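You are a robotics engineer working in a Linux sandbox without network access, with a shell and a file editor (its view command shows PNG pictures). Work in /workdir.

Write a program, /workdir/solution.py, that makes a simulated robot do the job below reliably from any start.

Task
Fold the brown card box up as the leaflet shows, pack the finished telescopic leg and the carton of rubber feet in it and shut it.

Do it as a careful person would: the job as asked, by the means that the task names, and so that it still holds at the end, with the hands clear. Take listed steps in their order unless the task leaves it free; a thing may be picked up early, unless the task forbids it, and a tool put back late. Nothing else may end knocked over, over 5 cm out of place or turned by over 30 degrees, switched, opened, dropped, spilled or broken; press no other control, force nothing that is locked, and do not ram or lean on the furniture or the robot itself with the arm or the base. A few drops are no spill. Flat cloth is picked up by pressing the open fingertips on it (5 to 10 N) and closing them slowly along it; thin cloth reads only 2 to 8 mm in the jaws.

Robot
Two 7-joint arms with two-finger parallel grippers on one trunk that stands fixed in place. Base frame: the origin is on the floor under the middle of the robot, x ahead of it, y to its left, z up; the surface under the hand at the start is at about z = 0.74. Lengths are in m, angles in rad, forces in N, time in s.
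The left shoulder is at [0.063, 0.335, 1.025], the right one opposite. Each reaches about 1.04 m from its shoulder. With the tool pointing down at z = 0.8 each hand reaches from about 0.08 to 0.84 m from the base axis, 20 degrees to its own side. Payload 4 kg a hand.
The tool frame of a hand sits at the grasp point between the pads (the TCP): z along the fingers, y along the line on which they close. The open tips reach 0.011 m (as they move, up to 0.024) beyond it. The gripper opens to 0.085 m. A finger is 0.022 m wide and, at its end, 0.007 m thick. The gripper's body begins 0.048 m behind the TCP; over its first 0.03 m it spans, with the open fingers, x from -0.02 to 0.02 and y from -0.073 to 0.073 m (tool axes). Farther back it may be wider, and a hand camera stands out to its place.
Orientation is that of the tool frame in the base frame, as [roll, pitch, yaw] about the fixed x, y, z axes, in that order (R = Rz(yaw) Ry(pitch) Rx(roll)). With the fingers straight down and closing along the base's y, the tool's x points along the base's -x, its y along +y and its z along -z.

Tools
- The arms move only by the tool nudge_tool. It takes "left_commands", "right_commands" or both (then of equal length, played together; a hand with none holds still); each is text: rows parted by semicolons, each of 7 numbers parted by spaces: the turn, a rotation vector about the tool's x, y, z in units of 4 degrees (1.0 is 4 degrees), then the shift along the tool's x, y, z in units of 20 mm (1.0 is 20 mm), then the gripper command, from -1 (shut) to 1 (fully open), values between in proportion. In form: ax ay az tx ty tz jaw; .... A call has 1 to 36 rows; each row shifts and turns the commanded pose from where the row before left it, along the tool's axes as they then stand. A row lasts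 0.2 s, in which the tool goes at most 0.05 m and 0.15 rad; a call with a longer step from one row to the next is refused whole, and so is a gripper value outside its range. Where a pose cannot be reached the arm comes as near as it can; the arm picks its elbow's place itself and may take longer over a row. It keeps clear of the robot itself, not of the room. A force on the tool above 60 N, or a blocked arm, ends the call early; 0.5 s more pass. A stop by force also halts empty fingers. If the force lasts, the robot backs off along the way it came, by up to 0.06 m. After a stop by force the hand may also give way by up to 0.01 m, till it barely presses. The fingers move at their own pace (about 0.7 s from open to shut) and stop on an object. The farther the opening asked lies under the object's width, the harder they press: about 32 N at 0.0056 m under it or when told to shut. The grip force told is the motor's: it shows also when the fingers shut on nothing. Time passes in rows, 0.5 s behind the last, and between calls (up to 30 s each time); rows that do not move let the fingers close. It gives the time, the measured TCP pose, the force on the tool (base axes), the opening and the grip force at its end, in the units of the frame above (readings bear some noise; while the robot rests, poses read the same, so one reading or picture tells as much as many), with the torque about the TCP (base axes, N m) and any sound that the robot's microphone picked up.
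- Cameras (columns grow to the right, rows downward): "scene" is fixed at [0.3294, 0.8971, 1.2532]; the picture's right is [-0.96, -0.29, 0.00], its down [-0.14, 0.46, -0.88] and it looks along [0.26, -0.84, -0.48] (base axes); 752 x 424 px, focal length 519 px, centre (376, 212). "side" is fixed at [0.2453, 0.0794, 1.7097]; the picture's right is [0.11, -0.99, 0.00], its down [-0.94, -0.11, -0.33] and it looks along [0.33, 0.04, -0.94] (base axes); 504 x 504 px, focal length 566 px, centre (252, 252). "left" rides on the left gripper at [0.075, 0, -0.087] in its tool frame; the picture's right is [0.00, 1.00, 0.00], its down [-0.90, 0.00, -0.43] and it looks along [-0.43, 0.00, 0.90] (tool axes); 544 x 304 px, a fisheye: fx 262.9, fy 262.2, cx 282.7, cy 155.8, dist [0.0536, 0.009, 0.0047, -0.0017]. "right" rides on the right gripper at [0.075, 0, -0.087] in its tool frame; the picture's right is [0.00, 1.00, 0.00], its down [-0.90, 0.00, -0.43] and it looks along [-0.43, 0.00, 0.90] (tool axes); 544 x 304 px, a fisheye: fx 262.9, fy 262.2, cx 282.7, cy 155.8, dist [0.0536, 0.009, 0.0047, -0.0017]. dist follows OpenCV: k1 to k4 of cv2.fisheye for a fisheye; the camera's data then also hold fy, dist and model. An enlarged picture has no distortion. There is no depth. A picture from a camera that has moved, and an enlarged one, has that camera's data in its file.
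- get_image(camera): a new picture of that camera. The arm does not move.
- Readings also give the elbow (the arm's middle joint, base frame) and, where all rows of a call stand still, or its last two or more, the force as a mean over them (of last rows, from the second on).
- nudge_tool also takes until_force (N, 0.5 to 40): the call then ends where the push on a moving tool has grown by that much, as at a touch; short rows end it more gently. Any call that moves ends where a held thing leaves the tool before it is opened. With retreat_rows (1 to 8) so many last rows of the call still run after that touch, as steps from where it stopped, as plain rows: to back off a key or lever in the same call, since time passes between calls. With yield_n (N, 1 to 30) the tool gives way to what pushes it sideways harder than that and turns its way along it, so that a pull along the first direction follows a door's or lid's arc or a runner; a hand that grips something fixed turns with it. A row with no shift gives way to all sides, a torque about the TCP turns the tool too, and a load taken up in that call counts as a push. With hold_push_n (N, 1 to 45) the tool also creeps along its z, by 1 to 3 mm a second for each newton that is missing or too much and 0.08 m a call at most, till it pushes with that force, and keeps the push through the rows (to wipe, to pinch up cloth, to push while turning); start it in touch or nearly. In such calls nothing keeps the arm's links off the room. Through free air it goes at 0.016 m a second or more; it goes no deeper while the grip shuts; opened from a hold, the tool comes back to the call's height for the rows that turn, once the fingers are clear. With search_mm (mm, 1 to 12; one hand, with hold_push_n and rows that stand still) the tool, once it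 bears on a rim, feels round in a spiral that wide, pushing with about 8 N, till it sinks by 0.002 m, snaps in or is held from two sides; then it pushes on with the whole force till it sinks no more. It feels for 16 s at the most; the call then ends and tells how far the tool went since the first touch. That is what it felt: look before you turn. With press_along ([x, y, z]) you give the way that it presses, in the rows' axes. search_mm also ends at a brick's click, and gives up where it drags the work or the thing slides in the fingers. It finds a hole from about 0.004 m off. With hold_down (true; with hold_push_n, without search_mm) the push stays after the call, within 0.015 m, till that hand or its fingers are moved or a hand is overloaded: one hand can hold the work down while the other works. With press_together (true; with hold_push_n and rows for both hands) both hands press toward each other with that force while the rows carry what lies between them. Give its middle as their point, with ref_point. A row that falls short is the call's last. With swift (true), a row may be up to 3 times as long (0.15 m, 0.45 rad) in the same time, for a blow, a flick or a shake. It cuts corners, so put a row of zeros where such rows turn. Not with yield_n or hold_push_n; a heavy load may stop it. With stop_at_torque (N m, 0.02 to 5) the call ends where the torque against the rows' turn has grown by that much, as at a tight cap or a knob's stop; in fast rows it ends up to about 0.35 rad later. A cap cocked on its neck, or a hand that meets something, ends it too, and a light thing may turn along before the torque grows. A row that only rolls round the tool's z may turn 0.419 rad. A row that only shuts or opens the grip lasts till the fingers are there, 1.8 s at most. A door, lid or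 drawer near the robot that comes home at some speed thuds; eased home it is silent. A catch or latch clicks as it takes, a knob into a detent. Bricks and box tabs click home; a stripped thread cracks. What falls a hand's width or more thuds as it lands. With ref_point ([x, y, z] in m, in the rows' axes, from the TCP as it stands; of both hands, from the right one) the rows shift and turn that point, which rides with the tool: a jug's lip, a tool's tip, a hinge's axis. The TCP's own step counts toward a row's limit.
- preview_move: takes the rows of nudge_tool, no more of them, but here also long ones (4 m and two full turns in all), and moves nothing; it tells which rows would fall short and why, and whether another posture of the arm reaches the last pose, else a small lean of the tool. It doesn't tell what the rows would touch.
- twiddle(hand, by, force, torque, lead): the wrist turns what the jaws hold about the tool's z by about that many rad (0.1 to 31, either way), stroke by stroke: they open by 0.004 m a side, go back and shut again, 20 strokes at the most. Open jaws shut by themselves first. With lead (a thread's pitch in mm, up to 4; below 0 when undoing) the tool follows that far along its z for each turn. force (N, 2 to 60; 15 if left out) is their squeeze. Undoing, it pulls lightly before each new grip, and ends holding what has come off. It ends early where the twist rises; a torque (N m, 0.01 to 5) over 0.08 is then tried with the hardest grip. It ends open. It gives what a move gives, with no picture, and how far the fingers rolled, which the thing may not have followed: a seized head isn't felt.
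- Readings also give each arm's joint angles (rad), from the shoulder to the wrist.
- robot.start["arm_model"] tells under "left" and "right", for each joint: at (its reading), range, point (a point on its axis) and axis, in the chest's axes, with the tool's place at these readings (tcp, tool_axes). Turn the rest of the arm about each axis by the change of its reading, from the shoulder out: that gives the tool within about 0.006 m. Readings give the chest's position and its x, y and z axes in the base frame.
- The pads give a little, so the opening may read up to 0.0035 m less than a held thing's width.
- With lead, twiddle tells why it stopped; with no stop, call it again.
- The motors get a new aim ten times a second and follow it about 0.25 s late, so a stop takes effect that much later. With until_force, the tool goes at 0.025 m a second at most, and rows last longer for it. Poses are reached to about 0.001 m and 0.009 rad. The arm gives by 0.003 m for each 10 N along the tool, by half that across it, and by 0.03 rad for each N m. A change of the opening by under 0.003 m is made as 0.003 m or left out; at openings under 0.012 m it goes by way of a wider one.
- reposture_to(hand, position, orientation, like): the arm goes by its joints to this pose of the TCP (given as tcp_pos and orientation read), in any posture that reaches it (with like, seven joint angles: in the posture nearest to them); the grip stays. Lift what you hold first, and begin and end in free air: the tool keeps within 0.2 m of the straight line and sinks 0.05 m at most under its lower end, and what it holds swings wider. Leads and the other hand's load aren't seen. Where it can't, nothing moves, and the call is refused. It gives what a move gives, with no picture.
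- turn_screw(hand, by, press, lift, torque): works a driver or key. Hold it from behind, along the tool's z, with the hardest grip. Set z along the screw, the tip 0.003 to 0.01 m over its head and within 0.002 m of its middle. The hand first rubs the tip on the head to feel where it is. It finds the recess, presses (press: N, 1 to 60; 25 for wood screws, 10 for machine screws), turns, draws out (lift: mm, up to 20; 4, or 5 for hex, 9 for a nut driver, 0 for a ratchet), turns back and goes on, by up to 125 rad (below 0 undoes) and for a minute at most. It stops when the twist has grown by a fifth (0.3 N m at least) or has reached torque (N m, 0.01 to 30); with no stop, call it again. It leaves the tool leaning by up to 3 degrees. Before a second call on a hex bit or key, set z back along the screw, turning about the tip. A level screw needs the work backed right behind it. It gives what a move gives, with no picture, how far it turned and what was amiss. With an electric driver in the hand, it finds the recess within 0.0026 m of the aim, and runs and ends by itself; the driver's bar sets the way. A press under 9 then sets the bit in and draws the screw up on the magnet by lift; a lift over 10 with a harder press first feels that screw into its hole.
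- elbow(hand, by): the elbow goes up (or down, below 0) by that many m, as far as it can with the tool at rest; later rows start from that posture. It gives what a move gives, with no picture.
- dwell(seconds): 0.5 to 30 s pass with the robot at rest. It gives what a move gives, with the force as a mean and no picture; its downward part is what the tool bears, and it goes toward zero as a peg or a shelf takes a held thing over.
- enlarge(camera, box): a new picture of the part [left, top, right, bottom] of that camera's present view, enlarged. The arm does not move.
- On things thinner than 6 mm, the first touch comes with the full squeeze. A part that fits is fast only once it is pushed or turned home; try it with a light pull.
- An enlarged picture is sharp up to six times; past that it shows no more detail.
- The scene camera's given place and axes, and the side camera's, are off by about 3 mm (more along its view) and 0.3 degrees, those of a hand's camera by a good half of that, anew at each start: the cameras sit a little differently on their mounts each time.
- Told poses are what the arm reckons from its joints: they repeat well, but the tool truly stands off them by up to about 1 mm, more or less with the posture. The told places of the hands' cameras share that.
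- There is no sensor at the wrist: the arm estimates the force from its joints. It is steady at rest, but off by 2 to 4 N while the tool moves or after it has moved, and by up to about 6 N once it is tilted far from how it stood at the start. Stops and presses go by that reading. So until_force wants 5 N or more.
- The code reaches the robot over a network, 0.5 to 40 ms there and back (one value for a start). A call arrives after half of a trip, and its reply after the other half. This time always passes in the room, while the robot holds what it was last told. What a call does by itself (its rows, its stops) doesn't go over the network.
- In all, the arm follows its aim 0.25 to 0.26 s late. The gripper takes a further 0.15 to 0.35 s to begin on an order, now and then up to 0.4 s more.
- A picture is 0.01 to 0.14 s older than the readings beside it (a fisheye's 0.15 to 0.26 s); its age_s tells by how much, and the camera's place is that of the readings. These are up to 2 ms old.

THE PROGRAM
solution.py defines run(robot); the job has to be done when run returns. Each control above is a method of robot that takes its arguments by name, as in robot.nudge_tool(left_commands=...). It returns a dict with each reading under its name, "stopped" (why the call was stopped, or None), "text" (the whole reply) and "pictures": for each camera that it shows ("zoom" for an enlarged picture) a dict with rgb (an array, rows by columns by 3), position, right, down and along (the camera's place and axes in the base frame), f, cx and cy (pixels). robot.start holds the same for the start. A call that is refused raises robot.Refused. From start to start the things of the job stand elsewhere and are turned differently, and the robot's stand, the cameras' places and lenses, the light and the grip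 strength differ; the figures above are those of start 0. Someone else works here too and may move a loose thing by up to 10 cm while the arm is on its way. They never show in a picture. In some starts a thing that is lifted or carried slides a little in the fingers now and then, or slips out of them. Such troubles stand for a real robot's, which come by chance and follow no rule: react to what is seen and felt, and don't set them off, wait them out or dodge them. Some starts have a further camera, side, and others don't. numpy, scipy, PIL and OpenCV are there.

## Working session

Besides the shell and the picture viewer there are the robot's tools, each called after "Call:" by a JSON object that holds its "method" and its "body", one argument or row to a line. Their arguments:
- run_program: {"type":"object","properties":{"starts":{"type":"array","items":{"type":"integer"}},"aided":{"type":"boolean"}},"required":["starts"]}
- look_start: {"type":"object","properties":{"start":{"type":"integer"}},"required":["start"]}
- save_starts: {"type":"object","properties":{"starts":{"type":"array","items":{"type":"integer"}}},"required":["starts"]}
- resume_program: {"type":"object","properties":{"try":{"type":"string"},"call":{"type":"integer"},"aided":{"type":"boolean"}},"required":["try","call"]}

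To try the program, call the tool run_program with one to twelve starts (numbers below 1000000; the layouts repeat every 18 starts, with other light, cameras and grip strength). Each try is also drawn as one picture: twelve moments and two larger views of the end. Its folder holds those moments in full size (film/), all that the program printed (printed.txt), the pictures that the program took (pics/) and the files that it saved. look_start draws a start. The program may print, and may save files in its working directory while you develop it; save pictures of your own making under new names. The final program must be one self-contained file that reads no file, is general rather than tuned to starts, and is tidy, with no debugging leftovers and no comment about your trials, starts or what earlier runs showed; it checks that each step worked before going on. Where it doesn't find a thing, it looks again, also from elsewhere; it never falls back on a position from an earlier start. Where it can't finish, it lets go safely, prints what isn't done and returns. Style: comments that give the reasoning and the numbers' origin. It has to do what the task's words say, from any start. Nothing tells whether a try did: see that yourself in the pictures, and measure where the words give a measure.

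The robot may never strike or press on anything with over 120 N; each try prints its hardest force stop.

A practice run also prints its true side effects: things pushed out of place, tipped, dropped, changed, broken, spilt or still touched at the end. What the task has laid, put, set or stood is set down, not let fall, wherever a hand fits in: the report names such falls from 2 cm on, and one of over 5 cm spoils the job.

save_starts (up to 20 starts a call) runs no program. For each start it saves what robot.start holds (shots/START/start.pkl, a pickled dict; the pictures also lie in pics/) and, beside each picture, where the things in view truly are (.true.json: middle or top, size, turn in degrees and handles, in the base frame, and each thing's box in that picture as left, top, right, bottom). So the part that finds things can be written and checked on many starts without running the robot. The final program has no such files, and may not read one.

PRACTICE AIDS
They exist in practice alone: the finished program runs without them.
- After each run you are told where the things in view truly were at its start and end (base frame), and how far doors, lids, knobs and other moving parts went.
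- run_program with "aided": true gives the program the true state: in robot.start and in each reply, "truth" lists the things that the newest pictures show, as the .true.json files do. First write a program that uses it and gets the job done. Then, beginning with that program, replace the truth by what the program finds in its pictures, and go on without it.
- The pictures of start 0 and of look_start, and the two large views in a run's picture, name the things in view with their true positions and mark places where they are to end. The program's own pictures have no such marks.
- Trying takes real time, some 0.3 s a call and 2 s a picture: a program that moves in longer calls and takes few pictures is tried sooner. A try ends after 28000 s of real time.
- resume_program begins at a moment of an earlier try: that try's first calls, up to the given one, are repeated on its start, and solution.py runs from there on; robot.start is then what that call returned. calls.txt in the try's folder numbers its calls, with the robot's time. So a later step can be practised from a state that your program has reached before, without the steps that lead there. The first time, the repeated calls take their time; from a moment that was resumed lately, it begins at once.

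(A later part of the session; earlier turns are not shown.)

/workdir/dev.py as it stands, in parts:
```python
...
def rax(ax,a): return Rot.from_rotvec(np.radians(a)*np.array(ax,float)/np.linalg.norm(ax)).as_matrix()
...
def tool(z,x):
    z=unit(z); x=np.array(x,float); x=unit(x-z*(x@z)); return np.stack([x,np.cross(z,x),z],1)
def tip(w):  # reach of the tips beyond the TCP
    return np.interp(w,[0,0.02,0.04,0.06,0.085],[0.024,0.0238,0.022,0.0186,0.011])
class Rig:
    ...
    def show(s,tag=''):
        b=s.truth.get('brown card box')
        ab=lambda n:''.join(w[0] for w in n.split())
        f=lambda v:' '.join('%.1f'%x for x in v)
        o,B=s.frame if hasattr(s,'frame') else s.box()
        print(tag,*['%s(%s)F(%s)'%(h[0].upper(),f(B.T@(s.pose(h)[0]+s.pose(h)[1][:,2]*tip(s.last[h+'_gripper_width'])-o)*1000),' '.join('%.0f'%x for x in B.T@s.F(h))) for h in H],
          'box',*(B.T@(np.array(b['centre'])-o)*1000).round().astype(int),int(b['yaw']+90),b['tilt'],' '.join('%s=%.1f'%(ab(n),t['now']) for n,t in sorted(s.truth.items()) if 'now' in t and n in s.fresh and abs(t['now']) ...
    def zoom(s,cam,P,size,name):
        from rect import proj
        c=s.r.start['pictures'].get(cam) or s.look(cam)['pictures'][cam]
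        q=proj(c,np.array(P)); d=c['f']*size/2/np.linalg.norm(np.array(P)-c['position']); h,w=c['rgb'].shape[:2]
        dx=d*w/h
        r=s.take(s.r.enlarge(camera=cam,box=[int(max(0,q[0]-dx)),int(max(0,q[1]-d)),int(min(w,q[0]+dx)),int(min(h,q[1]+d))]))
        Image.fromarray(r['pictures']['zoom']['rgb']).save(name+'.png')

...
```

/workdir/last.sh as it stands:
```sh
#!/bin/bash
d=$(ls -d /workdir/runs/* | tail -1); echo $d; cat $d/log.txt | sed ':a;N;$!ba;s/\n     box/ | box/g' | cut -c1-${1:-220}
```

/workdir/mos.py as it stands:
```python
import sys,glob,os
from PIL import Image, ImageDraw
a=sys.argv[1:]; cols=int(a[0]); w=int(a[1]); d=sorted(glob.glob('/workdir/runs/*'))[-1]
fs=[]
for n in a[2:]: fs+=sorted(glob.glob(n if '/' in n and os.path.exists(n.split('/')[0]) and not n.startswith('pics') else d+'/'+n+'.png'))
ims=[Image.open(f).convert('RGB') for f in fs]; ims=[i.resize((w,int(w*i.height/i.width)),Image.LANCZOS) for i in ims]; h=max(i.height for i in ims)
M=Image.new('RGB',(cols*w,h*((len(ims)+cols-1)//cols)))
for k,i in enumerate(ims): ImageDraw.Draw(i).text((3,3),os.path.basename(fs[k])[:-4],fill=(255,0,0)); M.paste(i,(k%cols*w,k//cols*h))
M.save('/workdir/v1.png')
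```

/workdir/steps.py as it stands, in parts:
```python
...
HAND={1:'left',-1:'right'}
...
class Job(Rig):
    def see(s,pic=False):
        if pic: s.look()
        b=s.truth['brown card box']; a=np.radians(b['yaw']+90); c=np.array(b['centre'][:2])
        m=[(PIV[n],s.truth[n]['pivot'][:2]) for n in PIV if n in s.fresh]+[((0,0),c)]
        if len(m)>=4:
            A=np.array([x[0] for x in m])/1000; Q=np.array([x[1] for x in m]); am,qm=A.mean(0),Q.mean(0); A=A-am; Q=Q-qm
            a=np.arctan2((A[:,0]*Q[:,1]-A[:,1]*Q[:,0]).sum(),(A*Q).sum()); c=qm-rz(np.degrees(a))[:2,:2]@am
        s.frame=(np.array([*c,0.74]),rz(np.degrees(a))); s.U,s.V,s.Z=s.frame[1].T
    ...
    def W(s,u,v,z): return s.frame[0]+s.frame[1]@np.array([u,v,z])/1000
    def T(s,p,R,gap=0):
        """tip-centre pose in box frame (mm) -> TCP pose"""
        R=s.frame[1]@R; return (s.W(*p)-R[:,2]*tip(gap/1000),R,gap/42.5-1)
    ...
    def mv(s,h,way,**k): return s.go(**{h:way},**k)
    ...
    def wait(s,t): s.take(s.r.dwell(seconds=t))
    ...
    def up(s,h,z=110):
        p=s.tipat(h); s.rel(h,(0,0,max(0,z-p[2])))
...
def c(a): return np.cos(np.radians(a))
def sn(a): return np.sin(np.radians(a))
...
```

Call:
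{"method": "resume_program", "body": {
  "try": "019_start8",
  "call": 88,
  "aided": true
}}

```text
start 8: the program ran to its end; ended at 227 s after 27 calls; force stops 0; side effects: spares box is still touched; picture: runs/021_start8/film.png
truly, at the start (base frame, m): brown card box middle [0.463, 0.151, 0.741], turned -81.0 degrees; finished telescopic leg middle [0.431, -0.073, 0.76], turned 3.0 degrees; brown card box inside top [0.465, 0.151, 0.743], turned -81.0 degrees; carton of rubber feet middle [0.43, -0.136, 0.76], turned 3.0 degrees; brown card box left back ear middle [0.535, 0.287, 0.741], turned to 0.0 degrees (shut 90.0, open 0.0); brown card box left side middle [0.444, 0.273, 0.741], turned to 0.0 degrees (shut 90.0, open 0.0); order board middle [0.439, -0.105, 0.752], turned -87.0 degrees; brown card box left lid wing middle [0.628, 0.289, 0.741], turned to 0.0 degrees (shut 90.0, open 0.0); brown card box left front ear middle [0.353, 0.258, 0.741], turned to -0.0 degrees (shut 90.0, open 0.0); brown card box back wall middle [0.555, 0.165, 0.741], turned to -0.0 degrees (shut 90.0, open 0.0); brown card box right side middle [0.482, 0.029, 0.741], turned to 0.0 degrees (shut 90.0, open 0.0); brown card box lid middle [0.642, 0.179, 0.741], turned to -0.0 degrees (shut 90.0, open 0.0); brown card box right back ear middle [0.573, 0.043, 0.741], turned to 0.0 degrees (shut 90.0, open 0.0); brown card box right front ear middle [0.39, 0.015, 0.741], turned to -0.0 degrees (shut 90.0, open 0.0); brown card box front wall middle [0.371, 0.137, 0.741], turned to -0.0 degrees (shut 90.0, open 0.0); brown card box lid flap middle [0.724, 0.191, 0.741], turned to 0.0 degrees (shut 90.0, open 0.0)
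truly, at the end (base frame, m): brown card box middle [0.471, 0.155, 0.741], turned -82.0 degrees; finished telescopic leg middle [0.431, -0.075, 0.76], turned 4.0 degrees; brown card box inside top [0.473, 0.156, 0.743], turned -82.0 degrees; carton of rubber feet middle [0.43, -0.136, 0.76], turned 3.0 degrees; brown card box front wall middle [0.384, 0.143, 0.757], turned to 35.3 degrees (shut 90.0, open 0.0); brown card box right front ear middle [0.418, 0.073, 0.774], turned to 87.8 degrees (shut 90.0, open 0.0); brown card box left front ear middle [0.396, 0.219, 0.774], turned to 86.4 degrees (shut 90.0, open 0.0); brown card box wall top middle [0.36, 0.139, 0.774], turned to 0.0 degrees (shut 90.0, open 0.0); brown card box left side middle [0.457, 0.256, 0.768], turned to 77.8 degrees (shut 90.0, open 0.0); brown card box right side middle [0.486, 0.054, 0.767], turned to 77.2 degrees (shut 90.0, open 0.0); brown card box inner wall middle [0.336, 0.136, 0.791], turned to -0.0 degrees (shut 90.0, open 0.0); brown card box left back ear middle [0.525, 0.237, 0.774], turned to 87.5 degrees (shut 90.0, open 0.0); brown card box right back ear middle [0.546, 0.092, 0.774], turned to 87.3 degrees (shut 90.0, open 0.0); brown card box back wall middle [0.564, 0.169, 0.741], turned to 0.1 degrees (shut 90.0, open 0.0); order board middle [0.439, -0.105, 0.752], turned -87.0 degrees; brown card box lid middle [0.651, 0.181, 0.742], turned to -0.1 degrees (shut 90.0, open 0.0)
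truly, parts that move: brown card box left back ear turns from 90 (shut) to 0 (open) degrees: 0 at the start, 0 to 87.5 on the way, 87.5 at the end; brown card box left side turns from 90 (shut) to 0 (open) degrees: 0 at the start, 0 to 77.8 on the way, 77.8 at the end; brown card box left lid wing turns from 90 (shut) to 0 (open) degrees: 0 at the start, 0 to 0 on the way, 0 at the end; brown card box left front ear turns from 90 (shut) to 0 (open) degrees: -0 at the start, -0 to 86.4 on the way, 86.4 at the end; brown card box back wall turns from 90 (shut) to 0 (open) degrees: -0 at the start, -0 to 0.1 on the way, 0.1 at the end; brown card box right side turns from 90 (shut) to 0 (open) degrees: 0 at the start, 0 to 77.3 on the way, 77.2 at the end; brown card box lid turns from 90 (shut) to 0 (open) degrees: -0 at the start, -0.1 to -0 on the way, -0.1 at the end; brown card box right back ear turns from 90 (shut) to 0 (open) degrees: 0 at the start, 0 to 87.4 on the way, 87.3 at the end
```

```bash
cd /workdir; ./last.sh | grep -v STOP; python3 mos.py 1 750 a
```

```text
/workdir/runs/021_start8
edge L(-43.7 10.0 6.2)F(-8 6 41) R(-113.7 -109.3 0.3)F(0 -1 -1) box 0 0 1 9 0 ls=77.8 rs=77.2
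pry L(-43.0 11.0 5.7)F(-7 7 41) R(-110.0 -107.6 18.3)F(-3 -14 -4) box 1 1 1 9 0 fw=21.3 ls=77.8 rs=77.2
set L(-42.6 11.2 5.7)F(-6 6 41) R(-112.3 -116.0 7.7)F(1 0 -1) box 1 1 1 8 0 fw=7.6 ls=77.8 rs=77.2
edge L(-42.3 11.0 6.1)F(-6 6 41) R(-109.5 -107.5 0.0)F(-0 -1 1) box 2 1 1 8 0 fw=6.3 ls=77.8 rs=77.2
pry L(-42.1 11.2 6.1)F(-6 6 41) R(-98.7 -107.2 24.4)F(-5 -14 -3) box 2 1 1 8 0 fw=39.8 ls=77.8 rs=77.2
a55 L(-42.0 11.2 6.0)F(-5 7 41) R(-95.4 -107.4 26.9)F(-6 -13 -1) box 2 1 1 8 0 fw=44.4 ls=77.8 rs=77.2
a60 L(-42.0 11.2 6.0)F(-5 7 41) R(-92.1 -107.3 29.5)F(-5 -14 -1) box 2 1 1 8 0 fw=49.6 ls=77.8 rs=77.2
a65 L(-42.0 11.3 6.0)F(-5 7 40) R(-88.2 -107.4 31.7)F(-6 -14 0) box 2 1 1 8 0 fw=54.6 ls=77.8 rs=77.2
a70 L(-41.9 11.2 6.0)F(-5 7 41) R(-84.6 -107.2 33.8)F(-6 -15 -0) box 2 1 1 8 0 fw=60.2 ls=77.8 rs=77.2
a75 L(-41.8 11.3 6.0)F(-5 7 40) R(-80.5 -107.1 35.4)F(-6 -14 -0) box 2 1 1 8 0 fw=65.6 ls=77.8 rs=77.2
a80 L(-41.7 11.3 6.0)F(-5 7 40) R(-77.4 -107.0 36.4)F(-6 -15 -0) box 2 1 1 8 0 fw=69.5 ls=77.8 rs=77.3
set L(-41.4 11.7 5.9)F(-5 7 41) R(-99.2 -114.7 25.5)F(1 0 -1) box 2 1 1 8 0 fw=35.3 ls=77.8 rs=77.2
```

View /workdir/v1.png

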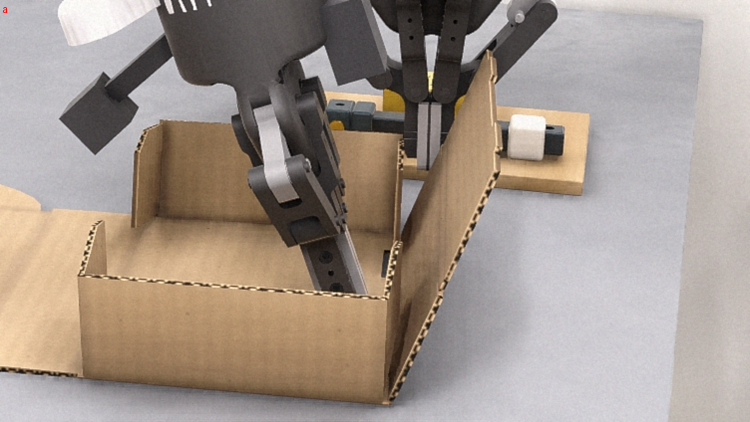

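```bash
cd /workdir; tail -1 runs/021_start8/calls.txt; cat >> steps.py <<'E'
def rollpose(g,th,rho,r,tau,gap,v=0):
    d=lambda a:np.array([-c(a),0,sn(a)])
    a=th+rho; p=np.array([-66.5,v,1.5])+53.2*d(th)+6.3*d(th+rho/2)+r*d(a)+1.5*d(a-90)
    y=np.array([c(tau),0,sn(tau)]); k=np.clip((190-a-tau)/20,0,1)
    return g.T(p-y*(gap/2+7*k),rax(Y,-tau)@tool(-Z,-Y),gap)
E
cat > solution.py <<'E'
import sys; sys.path.insert(0,'/workdir')
from steps import *
def run(robot):
    g=Job(robot); g.see(1); g.mute=()
    R=tool(-Z,-Y); h='right'
    HR=tool(rax(Y,20)@-Z,X)
    g.up('left',30); g.mv('left',[g.T((42,0,30),HR),g.T((42,0,14),HR)])
    g.mv('left',g.T((42,0,-5),HR),until_force=8,v=0.015)
    g.mv('left',(None,None),pad=4,hold_push_n=30,hold_down=True,press_along=list(g.cmd['left'][1].T@[0,0,-1.]))
    g.see()
    g.mv(h,[g.T((-100,-120,130),R,45),g.T((-205,0,130),R,45),g.T((-205,0,48),R,45)]); g.show('start')
    for th,rho,r,tau,gap in [(30,0,28,0,45),(40,0,30,0,45),(50,0,32,5,45),(60,0,35,10,45),(70,0,35,15,45),(80,0,35,20,45),(90,0,35,25,45),(90,15,35,25,45),(90,30,35,25,45),(90,45,35,25,45),(90,60,35,25,47),(90,75,35,25,47),(90,90,35,25,47),(90,105,35,20,45),(90,120,35,12,41),(90,135,35,5,35),(90,150,35,0,27),(90,160,35,0,22),(90,170,35,0,16),(90,180,35,0,9),(90,180,35,0,3)]:
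        g.mv(h,rollpose(g,th,rho,r,tau,gap),v=0.05); g.show('%d %d w%.1f G%.0f'%(th,rho,g.last['right_gripper_width']*1000,g.last['right_grasp_force']))
        if rho in (45,90,135) or gap==3: g.zoom('scene',g.W(-50,0,50),0.2,'a%03d'%rho)
    g.mv(h,(None,None,-0.3),pad=3); g.up(h,100); g.show('free'); g.zoom('scene',g.W(-50,0,50),0.2,'b');  g.zoom('side',g.W(-50,0,50),0.25,'c')
E
```

```text
115 227.5 s nudge_tool
```

Call:
{"method": "resume_program", "body": {
  "try": "021_start8",
  "call": 115,
  "aided": true
}}

```text
start 8: the program ran to its end; ended at 267 s after 41 calls; force stops 0; side effects: spares box is still touched; spares box inner is still touched; picture: runs/022_start8/film.png
truly, at the start (base frame, m): brown card box middle [0.463, 0.151, 0.741], turned -81.0 degrees; finished telescopic leg middle [0.431, -0.073, 0.76], turned 3.0 degrees; brown card box inside top [0.465, 0.151, 0.743], turned -81.0 degrees; carton of rubber feet middle [0.43, -0.136, 0.76], turned 3.0 degrees; brown card box left back ear middle [0.535, 0.287, 0.741], turned to 0.0 degrees (shut 90.0, open 0.0); brown card box left side middle [0.444, 0.273, 0.741], turned to 0.0 degrees (shut 90.0, open 0.0); order board middle [0.439, -0.105, 0.752], turned -87.0 degrees; brown card box left lid wing middle [0.628, 0.289, 0.741], turned to 0.0 degrees (shut 90.0, open 0.0); brown card box left front ear middle [0.353, 0.258, 0.741], turned to -0.0 degrees (shut 90.0, open 0.0); brown card box back wall middle [0.555, 0.165, 0.741], turned to -0.0 degrees (shut 90.0, open 0.0); brown card box right side middle [0.482, 0.029, 0.741], turned to 0.0 degrees (shut 90.0, open 0.0); brown card box lid middle [0.642, 0.179, 0.741], turned to -0.0 degrees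 (shut 90.0, open 0.0); brown card box right back ear middle [0.573, 0.043, 0.741], turned to 0.0 degrees (shut 90.0, open 0.0); brown card box right front ear middle [0.39, 0.015, 0.741], turned to -0.0 degrees (shut 90.0, open 0.0); brown card box front wall middle [0.371, 0.137, 0.741], turned to -0.0 degrees (shut 90.0, open 0.0); brown card box lid flap middle [0.724, 0.191, 0.741], turned to 0.0 degrees (shut 90.0, open 0.0)
truly, at the end (base frame, m): brown card box middle [0.474, 0.154, 0.741], turned -82.0 degrees; finished telescopic leg middle [0.431, -0.075, 0.76], turned 4.0 degrees; brown card box inside top [0.476, 0.154, 0.743], turned -82.0 degrees; carton of rubber feet middle [0.43, -0.136, 0.76], turned 3.0 degrees; brown card box inner wall middle [0.423, 0.147, 0.815], turned to 5.6 degrees (shut 90.0, open 0.0); brown card box wall top middle [0.4, 0.144, 0.796], turned to 56.2 degrees (shut 90.0, open 0.0); brown card box back wall middle [0.566, 0.167, 0.742], turned to 0.3 degrees (shut 90.0, open 0.0); brown card box front wall middle [0.403, 0.144, 0.768], turned to 78.8 degrees (shut 90.0, open 0.0); brown card box left back ear middle [0.527, 0.236, 0.773], turned to 87.4 degrees (shut 90.0, open 0.0); brown card box right back ear middle [0.548, 0.09, 0.774], turned to 87.3 degrees (shut 90.0, open 0.0); brown card box left front ear middle [0.399, 0.218, 0.774], turned to 86.6 degrees (shut 90.0, open 0.0); brown card box right front ear middle [0.421, 0.072, 0.774], turned to 87.8 degrees (shut 90.0, open 0.0); brown card box left side middle [0.46, 0.255, 0.768], turned to 77.8 degrees (shut 90.0, open 0.0); brown card box right side middle [0.488, 0.053, 0.767], turned to 77.6 degrees (shut 90.0, open 0.0); brown card box lid middle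 [0.653, 0.179, 0.742], turned to -0.3 degrees (shut 90.0, open 0.0); brown card box left lid wing middle [0.641, 0.29, 0.742], turned to 0.0 degrees (shut 90.0, open 0.0)
truly, parts that move: brown card box left back ear turns from 90 (shut) to 0 (open) degrees: 0 at the start, 0 to 87.5 on the way, 87.4 at the end; brown card box left side turns from 90 (shut) to 0 (open) degrees: 0 at the start, 0 to 88.4 on the way, 77.8 at the end; brown card box left lid wing turns from 90 (shut) to 0 (open) degrees: 0 at the start, 0 to 0 on the way, 0 at the end; brown card box left front ear turns from 90 (shut) to 0 (open) degrees: -0 at the start, -0 to 128.6 on the way, 86.6 at the end; brown card box back wall turns from 90 (shut) to 0 (open) degrees: -0 at the start, -0 to 0.3 on the way, 0.3 at the end; brown card box right side turns from 90 (shut) to 0 (open) degrees: 0 at the start, 0 to 88.4 on the way, 77.6 at the end; brown card box lid turns from 90 (shut) to 0 (open) degrees: -0 at the start, -0.3 to -0 on the way, -0.3 at the end; brown card box right back ear turns from 90 (shut) to 0 (open) degrees: 0 at the start, 0 to 87.4 on the way, 87.3 at the end
```

```bash
cd /workdir; ./last.sh | grep -v STOP; python3 mos.py 3 550 'a???' b c
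```

```text
/workdir/runs/022_start8
start L(40.3 -0.5 5.7)F(-8 6 31) R(-204.6 -0.5 48.3)F(1 -1 -1) box 0 0 1 8 0 fw=35.3 lbe=87.5 lfe=86.4 ls=77.7 rbe=87.3 rfe=87.8 rs=77.2
30 0 w43.5 G0 L(40.8 -0.7 5.7)F(-6 5 30) R(-175.7 1.2 46.8)F(-6 -0 7) box 1 -1 1 8 0 fw=45.2 iw=4.1 lbe=87.5 lfe=86.4 ls=77.7 rbe=87.3 rfe=87.8 rs=77.2 wt=4.2
40 0 w44.4 G0 L(40.9 -0.8 5.7)F(-7 5 30) R(-165.6 -0.6 57.6)F(-1 1 -2) box 1 -1 1 8 0 fw=52.6 iw=3.4 lbe=87.5 lfe=86.4 ls=77.7 rbe=87.3 rfe=87.8 rs=77.2 wt=3.6
50 0 w44.4 G0 L(40.9 -1.0 5.7)F(-6 5 30) R(-156.2 0.4 68.2)F(-1 -0 -3) box 1 -1 1 8 0 fw=56.8 iw=2.7 lbe=87.5 lfe=86.4 ls=77.7 rbe=87.3 rfe=87.8 rs=77.2 wt=3.1
60 0 w44.4 G0 L(41.0 -1.0 5.7)F(-7 5 30) R(-144.5 -0.0 77.7)F(-1 -1 -2) box 1 -1 1 8 0 fw=62.4 iw=3.2 lbe=87.5 lfe=86.4 ls=77.7 rbe=87.3 rfe=87.8 rs=77.2 wt=3.8
70 0 w44.4 G0 L(41.1 -1.1 5.7)F(-6 5 31) R(-129.5 -0.3 82.4)F(-1 0 -2) box 1 -2 1 8 0 fw=69.3 iw=3.7 lbe=87.5 lfe=86.4 ls=77.7 rbe=87.3 rfe=87.8 rs=77.2 wt=4.3
80 0 w44.4 G0 L(41.2 -1.1 5.7)F(-6 5 30) R(-112.3 -0.5 84.2)F(-1 -0 -2) box 1 -2 1 8 0 fw=77.5 iw=4.0 lbe=87.5 lfe=86.4 ls=77.7 rbe=87.3 rfe=87.8 rs=77.2 wt=4.7
90 0 w44.4 G0 L(41.4 -1.3 5.8)F(-6 5 30) R(-94.9 -0.2 83.4)F(-1 1 -2) box 1 -2 1 8 0 fw=86.2 iw=4.0 lbe=87.5 lfe=88.6 ls=77.6 rbe=87.3 rfe=88.6 rs=77.2 wt=4.7
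90 15 w44.4 G0 L(41.4 -1.4 5.8)F(-6 5 30) R(-85.3 0.4 83.0)F(-2 1 1) box 1 -2 1 8 0 fw=90.7 iw=5.0 lbe=87.5 lfe=91.3 ls=77.6 rbe=87.3 rfe=91.3 rs=77.2 wt=6.0
90 30 w44.8 G0 L(41.4 -1.4 5.8)F(-6 4 30) R(-76.6 0.0 80.3)F(-3 1 1) box 1 -2 1 8 0 fw=92.7 iw=8.1 lbe=87.5 lfe=102.0 ls=77.5 rbe=87.3 rfe=101.6 rs=77.1 wt=9.7
90 45 w45.2 G0 L(41.5 -1.4 5.8)F(-6 5 30) R(-67.9 0.2 76.5)F(-3 -0 3) box 1 -2 1 8 0 fw=95.1 iw=12.2 lbe=87.5 lfe=116.3 ls=76.8 rbe=87.3 rfe=114.6 rs=76.7 wt=14.8
90 60 w48.4 G0 L(41.5 -1.4 5.8)F(-6 4 30) R(-59.7 0.2 69.9)F(-3 1 3) box 1 -2 1 8 0 fw=96.5 iw=12.9 lbe=87.5 lfe=122.0 ls=75.1 rbe=87.3 rfe=124.7 rs=76.0 wt=27.3
90 75 w48.9 G1 L(41.6 -1.5 5.8)F(-6 4 30) R(-51.5 0.3 63.0)F(-2 1 3) box 1 -2 1 8 0 fw=97.2 iw=12.9 lbe=87.5 lfe=123.4 ls=73.8 rbe=87.3 rfe=127.9 rs=75.5 wt=41.8
90 90 w49.6 G2 L(41.6 -1.5 5.8)F(-6 4 29) R(-47.8 0.3 56.5)F(-3 -1 8) box 1 -2 1 8 0 fw=97.9 iw=12.9 lbe=87.5 lfe=124.7 ls=73.8 rbe=87.3 rfe=131.4 rs=74.9 wt=51.1
90 105 w49.1 G6 L(41.6 -1.5 5.8)F(-6 4 30) R(-43.5 0.4 56.1)F(0 -4 18) box 1 -2 1 8 0 fw=97.9 iw=14.8 lbe=87.5 lfe=127.4 ls=75.0 rbe=87.3 rfe=128.9 rs=74.1 wt=53.2
90 120 w47.6 G9 L(41.6 -1.5 5.8)F(-6 5 30) R(-39.1 0.8 56.1)F(5 -3 20) box 1 -2 1 8 0 fw=97.2 iw=16.9 lbe=87.5 lfe=128.6 ls=75.9 rbe=87.3 rfe=130.0 rs=75.2 wt=54.7
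90 135 w44.4 G3 L(41.6 -1.5 5.8)F(-6 5 30) R(-50.4 1.9 40.4)F(0 1 8) box 1 -2 1 8 0 fw=90.0 iw=11.7 lbe=87.5 lfe=115.0 ls=77.0 rbe=87.3 rfe=116.1 rs=76.4 wt=63.3
90 150 w43.3 G0 L(41.7 -1.5 5.8)F(-5 4 29) R(-49.1 1.7 40.1)F(-0 1 4) box 2 -2 1 8 0 fw=93.4 iw=11.0 lbe=87.5 lfe=115.4 ls=78.9 rbe=87.3 rfe=116.4 rs=78.4 wt=60.2
90 160 w43.3 G5 L(41.7 -1.6 5.8)F(-5 4 29) R(-52.6 1.6 34.8)F(-1 -0 3) box 2 -2 1 8 0 fw=88.2 iw=13.4 lbe=87.5 lfe=109.7 ls=82.3 rbe=87.3 rfe=111.1 rs=82.0 wt=70.0
90 170 w43.5 G5 L(41.7 -1.6 5.8)F(-5 4 29) R(-52.6 1.7 33.6)F(0 -0 3) box 2 -2 1 8 0 fw=88.0 iw=12.4 lbe=87.5 lfe=109.0 ls=83.3 rbe=87.3 rfe=110.3 rs=83.1 wt=72.3
90 180 w44.8 G4 L(41.7 -1.6 5.8)F(-6 4 29) R(-61.4 1.7 28.4)F(0 -0 4) box 2 -2 1 8 0 fw=78.3 iw=11.7 lbe=87.5 lfe=96.7 ls=87.9 rbe=87.3 rfe=99.1 rs=87.8 wt=87.9
90 180 w45.6 G3 L(41.7 -1.7 5.8)F(-5 4 29) R(-58.6 1.4 26.4)F(0 -0 7) box 2 -2 1 8 0 fw=81.2 iw=11.9 lbe=87.5 lfe=100.2 ls=88.3 rbe=87.3 rfe=102.5 rs=88.3 wt=87.5
free L(42.1 -1.6 5.9)F(-5 4 30) R(-60.7 0.0 78.1)F(-1 1 -1) box 2 -2 1 8 0 fw=76.1 iw=5.6 lbe=87.4 lfe=86.8 ls=77.9 rbe=87.3 rfe=88.1 rs=77.6 wt=54.6
```

View /workdir/v1.png

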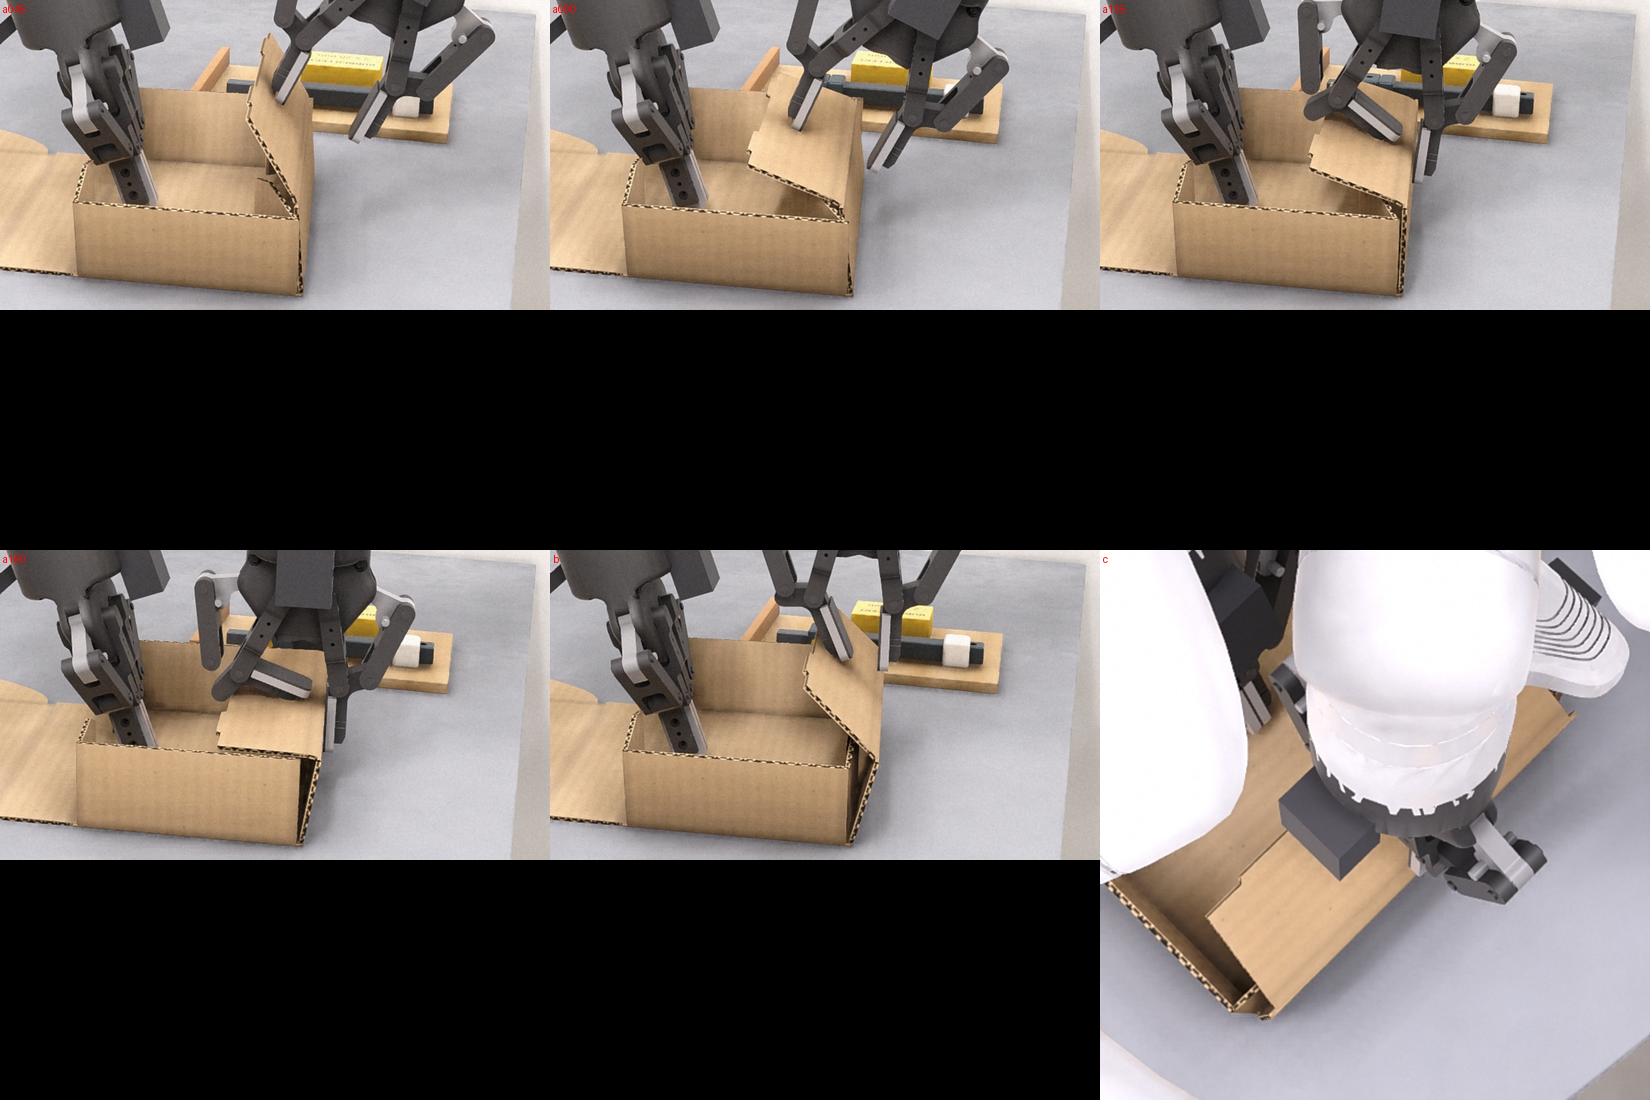

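```bash
cd /workdir
sed -n 116,122p runs/022_start8/calls.txt; cat > solution.py <<'E'
import sys; sys.path.insert(0,'/workdir')
from steps import *
def run(robot):
    g=Job(robot); g.see(1); g.mute=('back',)
    R=tool(-Z,-Y); h='right'
    g.mv(h,[g.T((-100,-120,130),R,45),g.T((-215,0,130),R,45),g.T((-215,0,56),R,45)]); g.show('start')
    g.mv(h,[rollpose(g,*x) for x in [(25,0,38,0,45),(40,0,38,0,45),(50,0,40,5,45),(60,0,42,10,45),(70,0,42,15,45),(80,0,42,20,45),(90,0,42,20,45)]],v=0.05)
    for th,rho,r,tau,gap in [(93,15,43,20,50),(95,30,43,20,55),(96,45,43,20,55),(95,55,43,20,55),(91,65,43,20,55),(87,75,43,20,55),(86,85,43,20,55),(86,95,43,15,55),(88,105,42,10,52),(90,120,41,5,46),(90,135,40,0,38),(90,150,40,0,29),(90,160,40,0,23),(90,170,40,0,16),(90,180,40,0,9),(90,180,40,0,3)]:
        r=g.mv(h,rollpose(g,th,rho,r,tau,gap),v=0.05); g.show('%d %d w%.1f G%.0f'%(th,rho,g.last['right_gripper_width']*1000,g.last['right_grasp_force']))
        if rho in (75,105,135,160) or gap==3: g.zoom('scene',g.W(-50,0,50),0.2,'a%03d'%rho)
    g.mv(h,(None,None,-0.3),pad=3); g.up(h,100); g.show('free'); g.zoom('scene',g.W(-50,0,50),0.2,'b')
E
```

```text
116 227.5 s get_image
117 228.3 s nudge_tool
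118 229.7 s nudge_tool
119 230.8 s nudge_tool
120 232.4 s nudge_tool
121 235.5 s nudge_tool
122 236.8 s nudge_tool
```

Call:
{"method": "resume_program", "body": {
  "try": "022_start8",
  "call": 120,
  "aided": true
}}

```text
start 8: the program ran to its end; ended at 266 s after 33 calls; force stops 0; side effects: spares box is still touched; spares box inner is still touched; picture: runs/023_start8/film.png
truly, at the start (base frame, m): brown card box middle [0.463, 0.151, 0.741], turned -81.0 degrees; finished telescopic leg middle [0.431, -0.073, 0.76], turned 3.0 degrees; brown card box inside top [0.465, 0.151, 0.743], turned -81.0 degrees; carton of rubber feet middle [0.43, -0.136, 0.76], turned 3.0 degrees; brown card box left back ear middle [0.535, 0.287, 0.741], turned to 0.0 degrees (shut 90.0, open 0.0); brown card box left side middle [0.444, 0.273, 0.741], turned to 0.0 degrees (shut 90.0, open 0.0); order board middle [0.439, -0.105, 0.752], turned -87.0 degrees; brown card box left lid wing middle [0.628, 0.289, 0.741], turned to 0.0 degrees (shut 90.0, open 0.0); brown card box left front ear middle [0.353, 0.258, 0.741], turned to -0.0 degrees (shut 90.0, open 0.0); brown card box back wall middle [0.555, 0.165, 0.741], turned to -0.0 degrees (shut 90.0, open 0.0); brown card box right side middle [0.482, 0.029, 0.741], turned to 0.0 degrees (shut 90.0, open 0.0); brown card box lid middle [0.642, 0.179, 0.741], turned to -0.0 degrees (shut 90.0, open 0.0); brown card box right back ear middle [0.573, 0.043, 0.741], turned to 0.0 degrees (shut 90.0, open 0.0); brown card box right front ear middle [0.39, 0.015, 0.741], turned to -0.0 degrees (shut 90.0, open 0.0); brown card box front wall middle [0.371, 0.137, 0.741], turned to -0.0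 degrees (shut 90.0, open 0.0); brown card box lid flap middle [0.724, 0.191, 0.741], turned to 0.0 degrees (shut 90.0, open 0.0)
truly, at the end (base frame, m): brown card box middle [0.474, 0.154, 0.741], turned -82.0 degrees; finished telescopic leg middle [0.431, -0.075, 0.76], turned 4.0 degrees; brown card box inside top [0.475, 0.154, 0.743], turned -82.0 degrees; carton of rubber feet middle [0.43, -0.136, 0.76], turned 3.0 degrees; brown card box inner wall middle [0.416, 0.146, 0.819], turned to 25.2 degrees (shut 90.0, open 0.0); brown card box back wall middle [0.566, 0.167, 0.741], turned to 0.2 degrees (shut 90.0, open 0.0); brown card box wall top middle [0.397, 0.143, 0.797], turned to 30.1 degrees (shut 90.0, open 0.0); brown card box left back ear middle [0.527, 0.236, 0.773], turned to 87.4 degrees (shut 90.0, open 0.0); brown card box right back ear middle [0.548, 0.09, 0.774], turned to 87.3 degrees (shut 90.0, open 0.0); brown card box front wall middle [0.402, 0.144, 0.768], turned to 77.6 degrees (shut 90.0, open 0.0); brown card box left front ear middle [0.399, 0.218, 0.774], turned to 86.5 degrees (shut 90.0, open 0.0); brown card box right front ear middle [0.42, 0.072, 0.774], turned to 87.8 degrees (shut 90.0, open 0.0); brown card box left side middle [0.459, 0.255, 0.768], turned to 77.8 degrees (shut 90.0, open 0.0); brown card box right side middle [0.488, 0.053, 0.767], turned to 77.5 degrees (shut 90.0, open 0.0); brown card box lid middle [0.653, 0.18, 0.742], turned to -0.1 degrees (shut 90.0, open 0.0); brown card box left lid wing middle [0.64, 0.291, 0.742], turned to 0.0 degrees (shut 90.0, open 0.0)
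truly, parts that move: brown card box left back ear turns from 90 (shut) to 0 (open) degrees: 0 at the start, 0 to 87.5 on the way, 87.4 at the end; brown card box left side turns from 90 (shut) to 0 (open) degrees: 0 at the start, 0 to 79.7 on the way, 77.8 at the end; brown card box left lid wing turns from 90 (shut) to 0 (open) degrees: 0 at the start, 0 to 0 on the way, 0 at the end; brown card box left front ear turns from 90 (shut) to 0 (open) degrees: -0 at the start, -0 to 115.9 on the way, 86.5 at the end; brown card box back wall turns from 90 (shut) to 0 (open) degrees: -0 at the start, -0 to 0.2 on the way, 0.2 at the end; brown card box right side turns from 90 (shut) to 0 (open) degrees: 0 at the start, 0 to 79.6 on the way, 77.5 at the end; brown card box lid turns from 90 (shut) to 0 (open) degrees: -0 at the start, -0.1 to -0 on the way, -0.1 at the end; brown card box right back ear turns from 90 (shut) to 0 (open) degrees: 0 at the start, 0 to 87.3 on the way, 87.3 at the end
```

```bash
cd /workdir; ./last.sh | grep -v STOP | sed 's/L([^)]*)F([^)]*)//'; python3 mos.py 3 550 'a???' b
```

```text
/workdir/runs/023_start8
start  R(-215.3 -0.5 55.6)F(1 -0 -1) box 0 0 1 8 0 fw=35.3 lfe=86.4 ls=77.7 rfe=87.8 rs=77.2
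93 15 w50.4 G0  R(-81.2 -0.3 90.5)F(-2 0 -1) box 1 -2 1 8 0 fw=91.9 iw=7.2 lfe=97.6 ls=77.5 rfe=97.4 rs=77.1 wt=8.5
95 30 w55.6 G0  R(-69.3 -0.3 85.8)F(-2 -1 1) box 1 -2 1 8 0 fw=94.4 iw=11.8 lfe=110.4 ls=77.2 rfe=110.0 rs=76.9 wt=13.8
96 45 w56.0 G0  R(-57.9 0.3 78.2)F(-2 -0 3) box 1 -2 1 8 0 fw=95.0 iw=13.5 lfe=115.6 ls=76.6 rfe=113.9 rs=76.7 wt=26.5
95 55 w55.6 G1  R(-54.9 0.4 72.1)F(-2 -0 2) box 1 -2 1 8 0 fw=95.1 iw=13.5 lfe=115.5 ls=76.1 rfe=116.2 rs=76.5 wt=35.9
91 65 w55.6 G0  R(-53.7 0.4 69.5)F(-1 1 3) box 1 -2 1 8 0 fw=95.2 iw=13.5 lfe=114.8 ls=75.6 rfe=116.7 rs=76.4 wt=39.7
87 75 w56.0 G2  R(-52.2 0.5 66.6)F(-0 1 3) box 1 -2 1 8 0 fw=94.9 iw=13.5 lfe=111.0 ls=75.4 rfe=114.4 rs=76.3 wt=44.2
86 85 w56.0 G1  R(-49.9 0.4 61.5)F(-2 1 4) box 1 -2 1 8 0 fw=95.0 iw=13.7 lfe=114.5 ls=76.8 rfe=114.4 rs=76.9 wt=51.2
86 95 w57.5 G3  R(-46.2 0.6 60.2)F(-1 -1 10) box 1 -2 1 8 0 fw=94.8 iw=19.7 lfe=115.6 ls=77.6 rfe=115.6 rs=77.7 wt=50.6
88 105 w56.4 G6  R(-41.7 0.6 58.3)F(3 -3 15) box 1 -2 1 8 0 fw=94.4 iw=31.5 lfe=115.9 ls=78.4 rfe=115.9 rs=78.4 wt=45.7
90 120 w54.0 G4  R(-44.4 2.0 46.5)F(1 1 11) box 1 -2 1 8 0 fw=90.1 iw=43.3 lfe=110.5 ls=79.0 rfe=110.5 rs=79.0 wt=42.6
90 135 w50.0 G1  R(-48.7 2.0 38.5)F(0 -1 2) box 1 -2 1 8 0 fw=89.1 iw=38.2 lfe=104.8 ls=78.9 rfe=105.0 rs=78.9 wt=44.9
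90 150 w56.0 G2  R(-51.6 1.9 28.1)F(2 1 6) box 1 -2 1 8 0 fw=86.6 iw=39.4 lfe=101.2 ls=79.0 rfe=101.5 rs=79.0 wt=46.1
90 160 w61.6 G2  R(-54.3 1.9 26.7)F(2 1 5) box 1 -2 1 8 0 fw=86.6 iw=40.4 lfe=101.4 ls=79.2 rfe=101.6 rs=79.2 wt=45.9
90 170 w66.4 G3  R(-57.2 1.7 25.4)F(2 1 5) box 1 -2 1 8 0 fw=85.6 iw=41.7 lfe=100.1 ls=79.4 rfe=100.3 rs=79.3 wt=46.1
90 180 w69.2 G3  R(-59.5 1.8 25.4)F(2 2 6) box 1 -2 1 8 0 fw=84.5 iw=42.7 lfe=98.6 ls=79.4 rfe=98.9 rs=79.4 wt=46.2
90 180 w68.0 G2  R(-58.3 1.9 24.7)F(2 2 6) box 1 -2 1 8 0 fw=85.4 iw=42.7 lfe=99.9 ls=79.7 rfe=100.2 rs=79.6 wt=46.3
free  R(-60.3 0.3 88.2)F(1 -0 -0) box 2 -2 1 8 0 fw=77.1 iw=24.9 lfe=86.5 ls=77.8 rfe=87.8 rs=77.5 wt=29.7
```

View /workdir/v1.png

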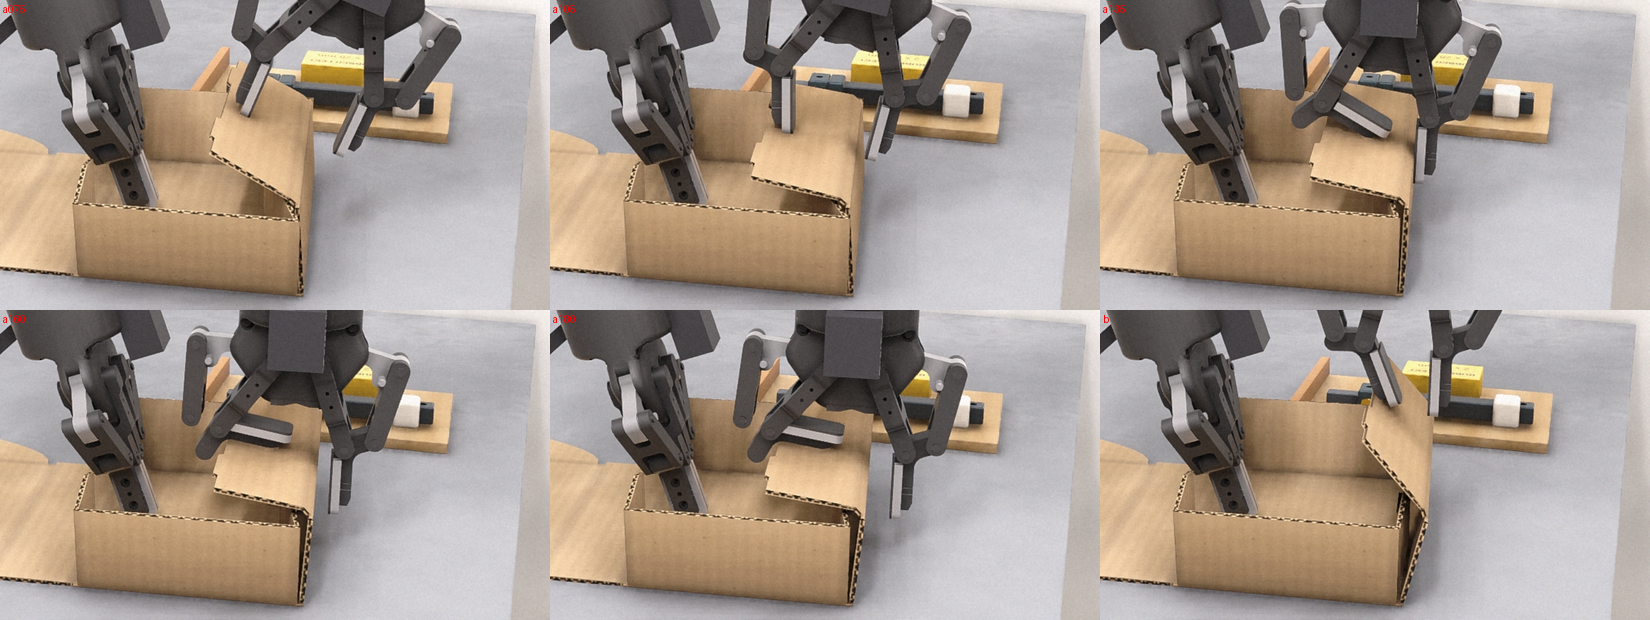

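```bash
cd /workdir
sed -n 17,25p runs/014_start8/calls.txt; cat > solution.py <<'E'
import sys; sys.path.insert(0,'/workdir')
from steps import *
def run(robot):
    g=Job(robot); g.see(1); sg=1
    h=HAND[sg]; R=tool(-Z,sg*Y); out=np.array([0,sg*11,0])
    arc=lambda a,r,off=0:np.array([0,sg*(96.5+r*c(a)+off*sn(a)),1.5+r*sn(a)-off*c(a)])
    P=lambda a,r=42:g.T(arc(a,r,1.5)+out*(1-2*np.clip((a-160)/20,0,1)*0),R)
    g.show('at')
    def free(a):
        g.mv(h,[P(x) for x in np.linspace(a-5,65,6)],v=0.08); g.show('free'); g.mv(h,[P(x) for x in np.linspace(80,a,6)],v=0.08)
    g.wait(30); free(135)
    for a in (140,145,150,155,160):
        g.mv(h,P(a),v=0.03); g.wait(5); g.show('a%d'%a); 
        if a==150: g.zoom('scene',g.W(0,60,20),0.2,'a')
        free(a)
E
```

```text
17 48.0 s nudge_tool
18 48.9 s nudge_tool
19 51.7 s nudge_tool
20 53.8 s nudge_tool
21 59.3 s dwell
22 60.6 s nudge_tool
23 61.9 s nudge_tool
24 64.0 s nudge_tool
25 65.9 s nudge_tool
```

Call:
{"method": "resume_program", "body": {
  "try": "014_start8",
  "call": 21,
  "aided": true
}}

```text
start 8: the program ran to its end; ended at 142 s after 26 calls; force stops 0; side effects: spares box is still touched; spares box left side is still touched; picture: runs/024_start8/film.png
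truly, at the start (base frame, m): brown card box middle [0.463, 0.151, 0.741], turned -81.0 degrees; finished telescopic leg middle [0.431, -0.073, 0.76], turned 3.0 degrees; brown card box inside top [0.465, 0.151, 0.743], turned -81.0 degrees; carton of rubber feet middle [0.43, -0.136, 0.76], turned 3.0 degrees; brown card box left back ear middle [0.535, 0.287, 0.741], turned to 0.0 degrees (shut 90.0, open 0.0); brown card box left side middle [0.444, 0.273, 0.741], turned to 0.0 degrees (shut 90.0, open 0.0); order board middle [0.439, -0.105, 0.752], turned -87.0 degrees; brown card box left lid wing middle [0.628, 0.289, 0.741], turned to 0.0 degrees (shut 90.0, open 0.0); brown card box left front ear middle [0.353, 0.258, 0.741], turned to -0.0 degrees (shut 90.0, open 0.0); brown card box back wall middle [0.555, 0.165, 0.741], turned to -0.0 degrees (shut 90.0, open 0.0); brown card box right side middle [0.482, 0.029, 0.741], turned to 0.0 degrees (shut 90.0, open 0.0); brown card box lid middle [0.642, 0.179, 0.741], turned to -0.0 degrees (shut 90.0, open 0.0); brown card box right back ear middle [0.573, 0.043, 0.741], turned to 0.0 degrees (shut 90.0, open 0.0); brown card box right front ear middle [0.39, 0.015, 0.741], turned to -0.0 degrees (shut 90.0, open 0.0); brown card box front wall middle [0.371, 0.137, 0.741], turned to -0.0 degrees (shut 90.0, open 0.0); brown card box lid flap middle [0.724, 0.191, 0.741], turned to 0.0 degrees (shut 90.0, open 0.0)
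truly, at the end (base frame, m): brown card box middle [0.466, 0.152, 0.741], turned -81.0 degrees; finished telescopic leg middle [0.431, -0.073, 0.76], turned 3.0 degrees; brown card box inside top [0.468, 0.153, 0.743], turned -81.0 degrees; carton of rubber feet middle [0.43, -0.136, 0.76], turned 3.0 degrees; brown card box left side middle [0.454, 0.224, 0.753], turned to 154.3 degrees (shut 90.0, open 0.0); brown card box right side middle [0.485, 0.031, 0.742], turned to 0.1 degrees (shut 90.0, open 0.0); brown card box left front ear middle [0.374, 0.222, 0.775], turned to -54.7 degrees (shut 90.0, open 0.0); brown card box left back ear middle [0.532, 0.247, 0.774], turned to -54.6 degrees (shut 90.0, open 0.0); brown card box back wall middle [0.558, 0.167, 0.741], turned to 0.1 degrees (shut 90.0, open 0.0); brown card box front wall middle [0.374, 0.138, 0.742], turned to 0.0 degrees (shut 90.0, open 0.0); brown card box right back ear middle [0.577, 0.046, 0.742], turned to 0.1 degrees (shut 90.0, open 0.0); brown card box right front ear middle [0.394, 0.016, 0.742], turned to 0.0 degrees (shut 90.0, open 0.0); brown card box wall top middle [0.344, 0.133, 0.742], turned to -0.0 degrees (shut 90.0, open 0.0); brown card box inner wall middle [0.315, 0.128, 0.742], turned to -0.0 degrees (shut 90.0, open 0.0); brown card box lid middle [0.645, 0.181, 0.742], turned to -0.1 degrees (shut 90.0, open 0.0); brown card box left lid wing middle [0.63, 0.292, 0.742], turned to -0.0 degrees (shut 90.0, open 0.0)
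truly, parts that move: brown card box left back ear turns from 90 (shut) to 0 (open) degrees: 0 at the start, -65.6 to 0 on the way, -54.6 at the end; brown card box left side turns from 90 (shut) to 0 (open) degrees: 0 at the start, 0 to 157 on the way, 154.3 at the end; brown card box left lid wing turns from 90 (shut) to 0 (open) degrees: 0 at the start, 0 to 0 on the way, -0 at the end; brown card box left front ear turns from 90 (shut) to 0 (open) degrees: -0 at the start, -65.6 to -0 on the way, -54.7 at the end; brown card box back wall turns from 90 (shut) to 0 (open) degrees: -0 at the start, -0 to 0.1 on the way, 0.1 at the end; brown card box right side turns from 90 (shut) to 0 (open) degrees: 0 at the start, 0 to 0.1 on the way, 0.1 at the end; brown card box lid turns from 90 (shut) to 0 (open) degrees: -0 at the start, -0.1 to -0 on the way, -0.1 at the end; brown card box right back ear turns from 90 (shut) to 0 (open) degrees: 0 at the start, 0 to 0.1 on the way, 0.1 at the end
```

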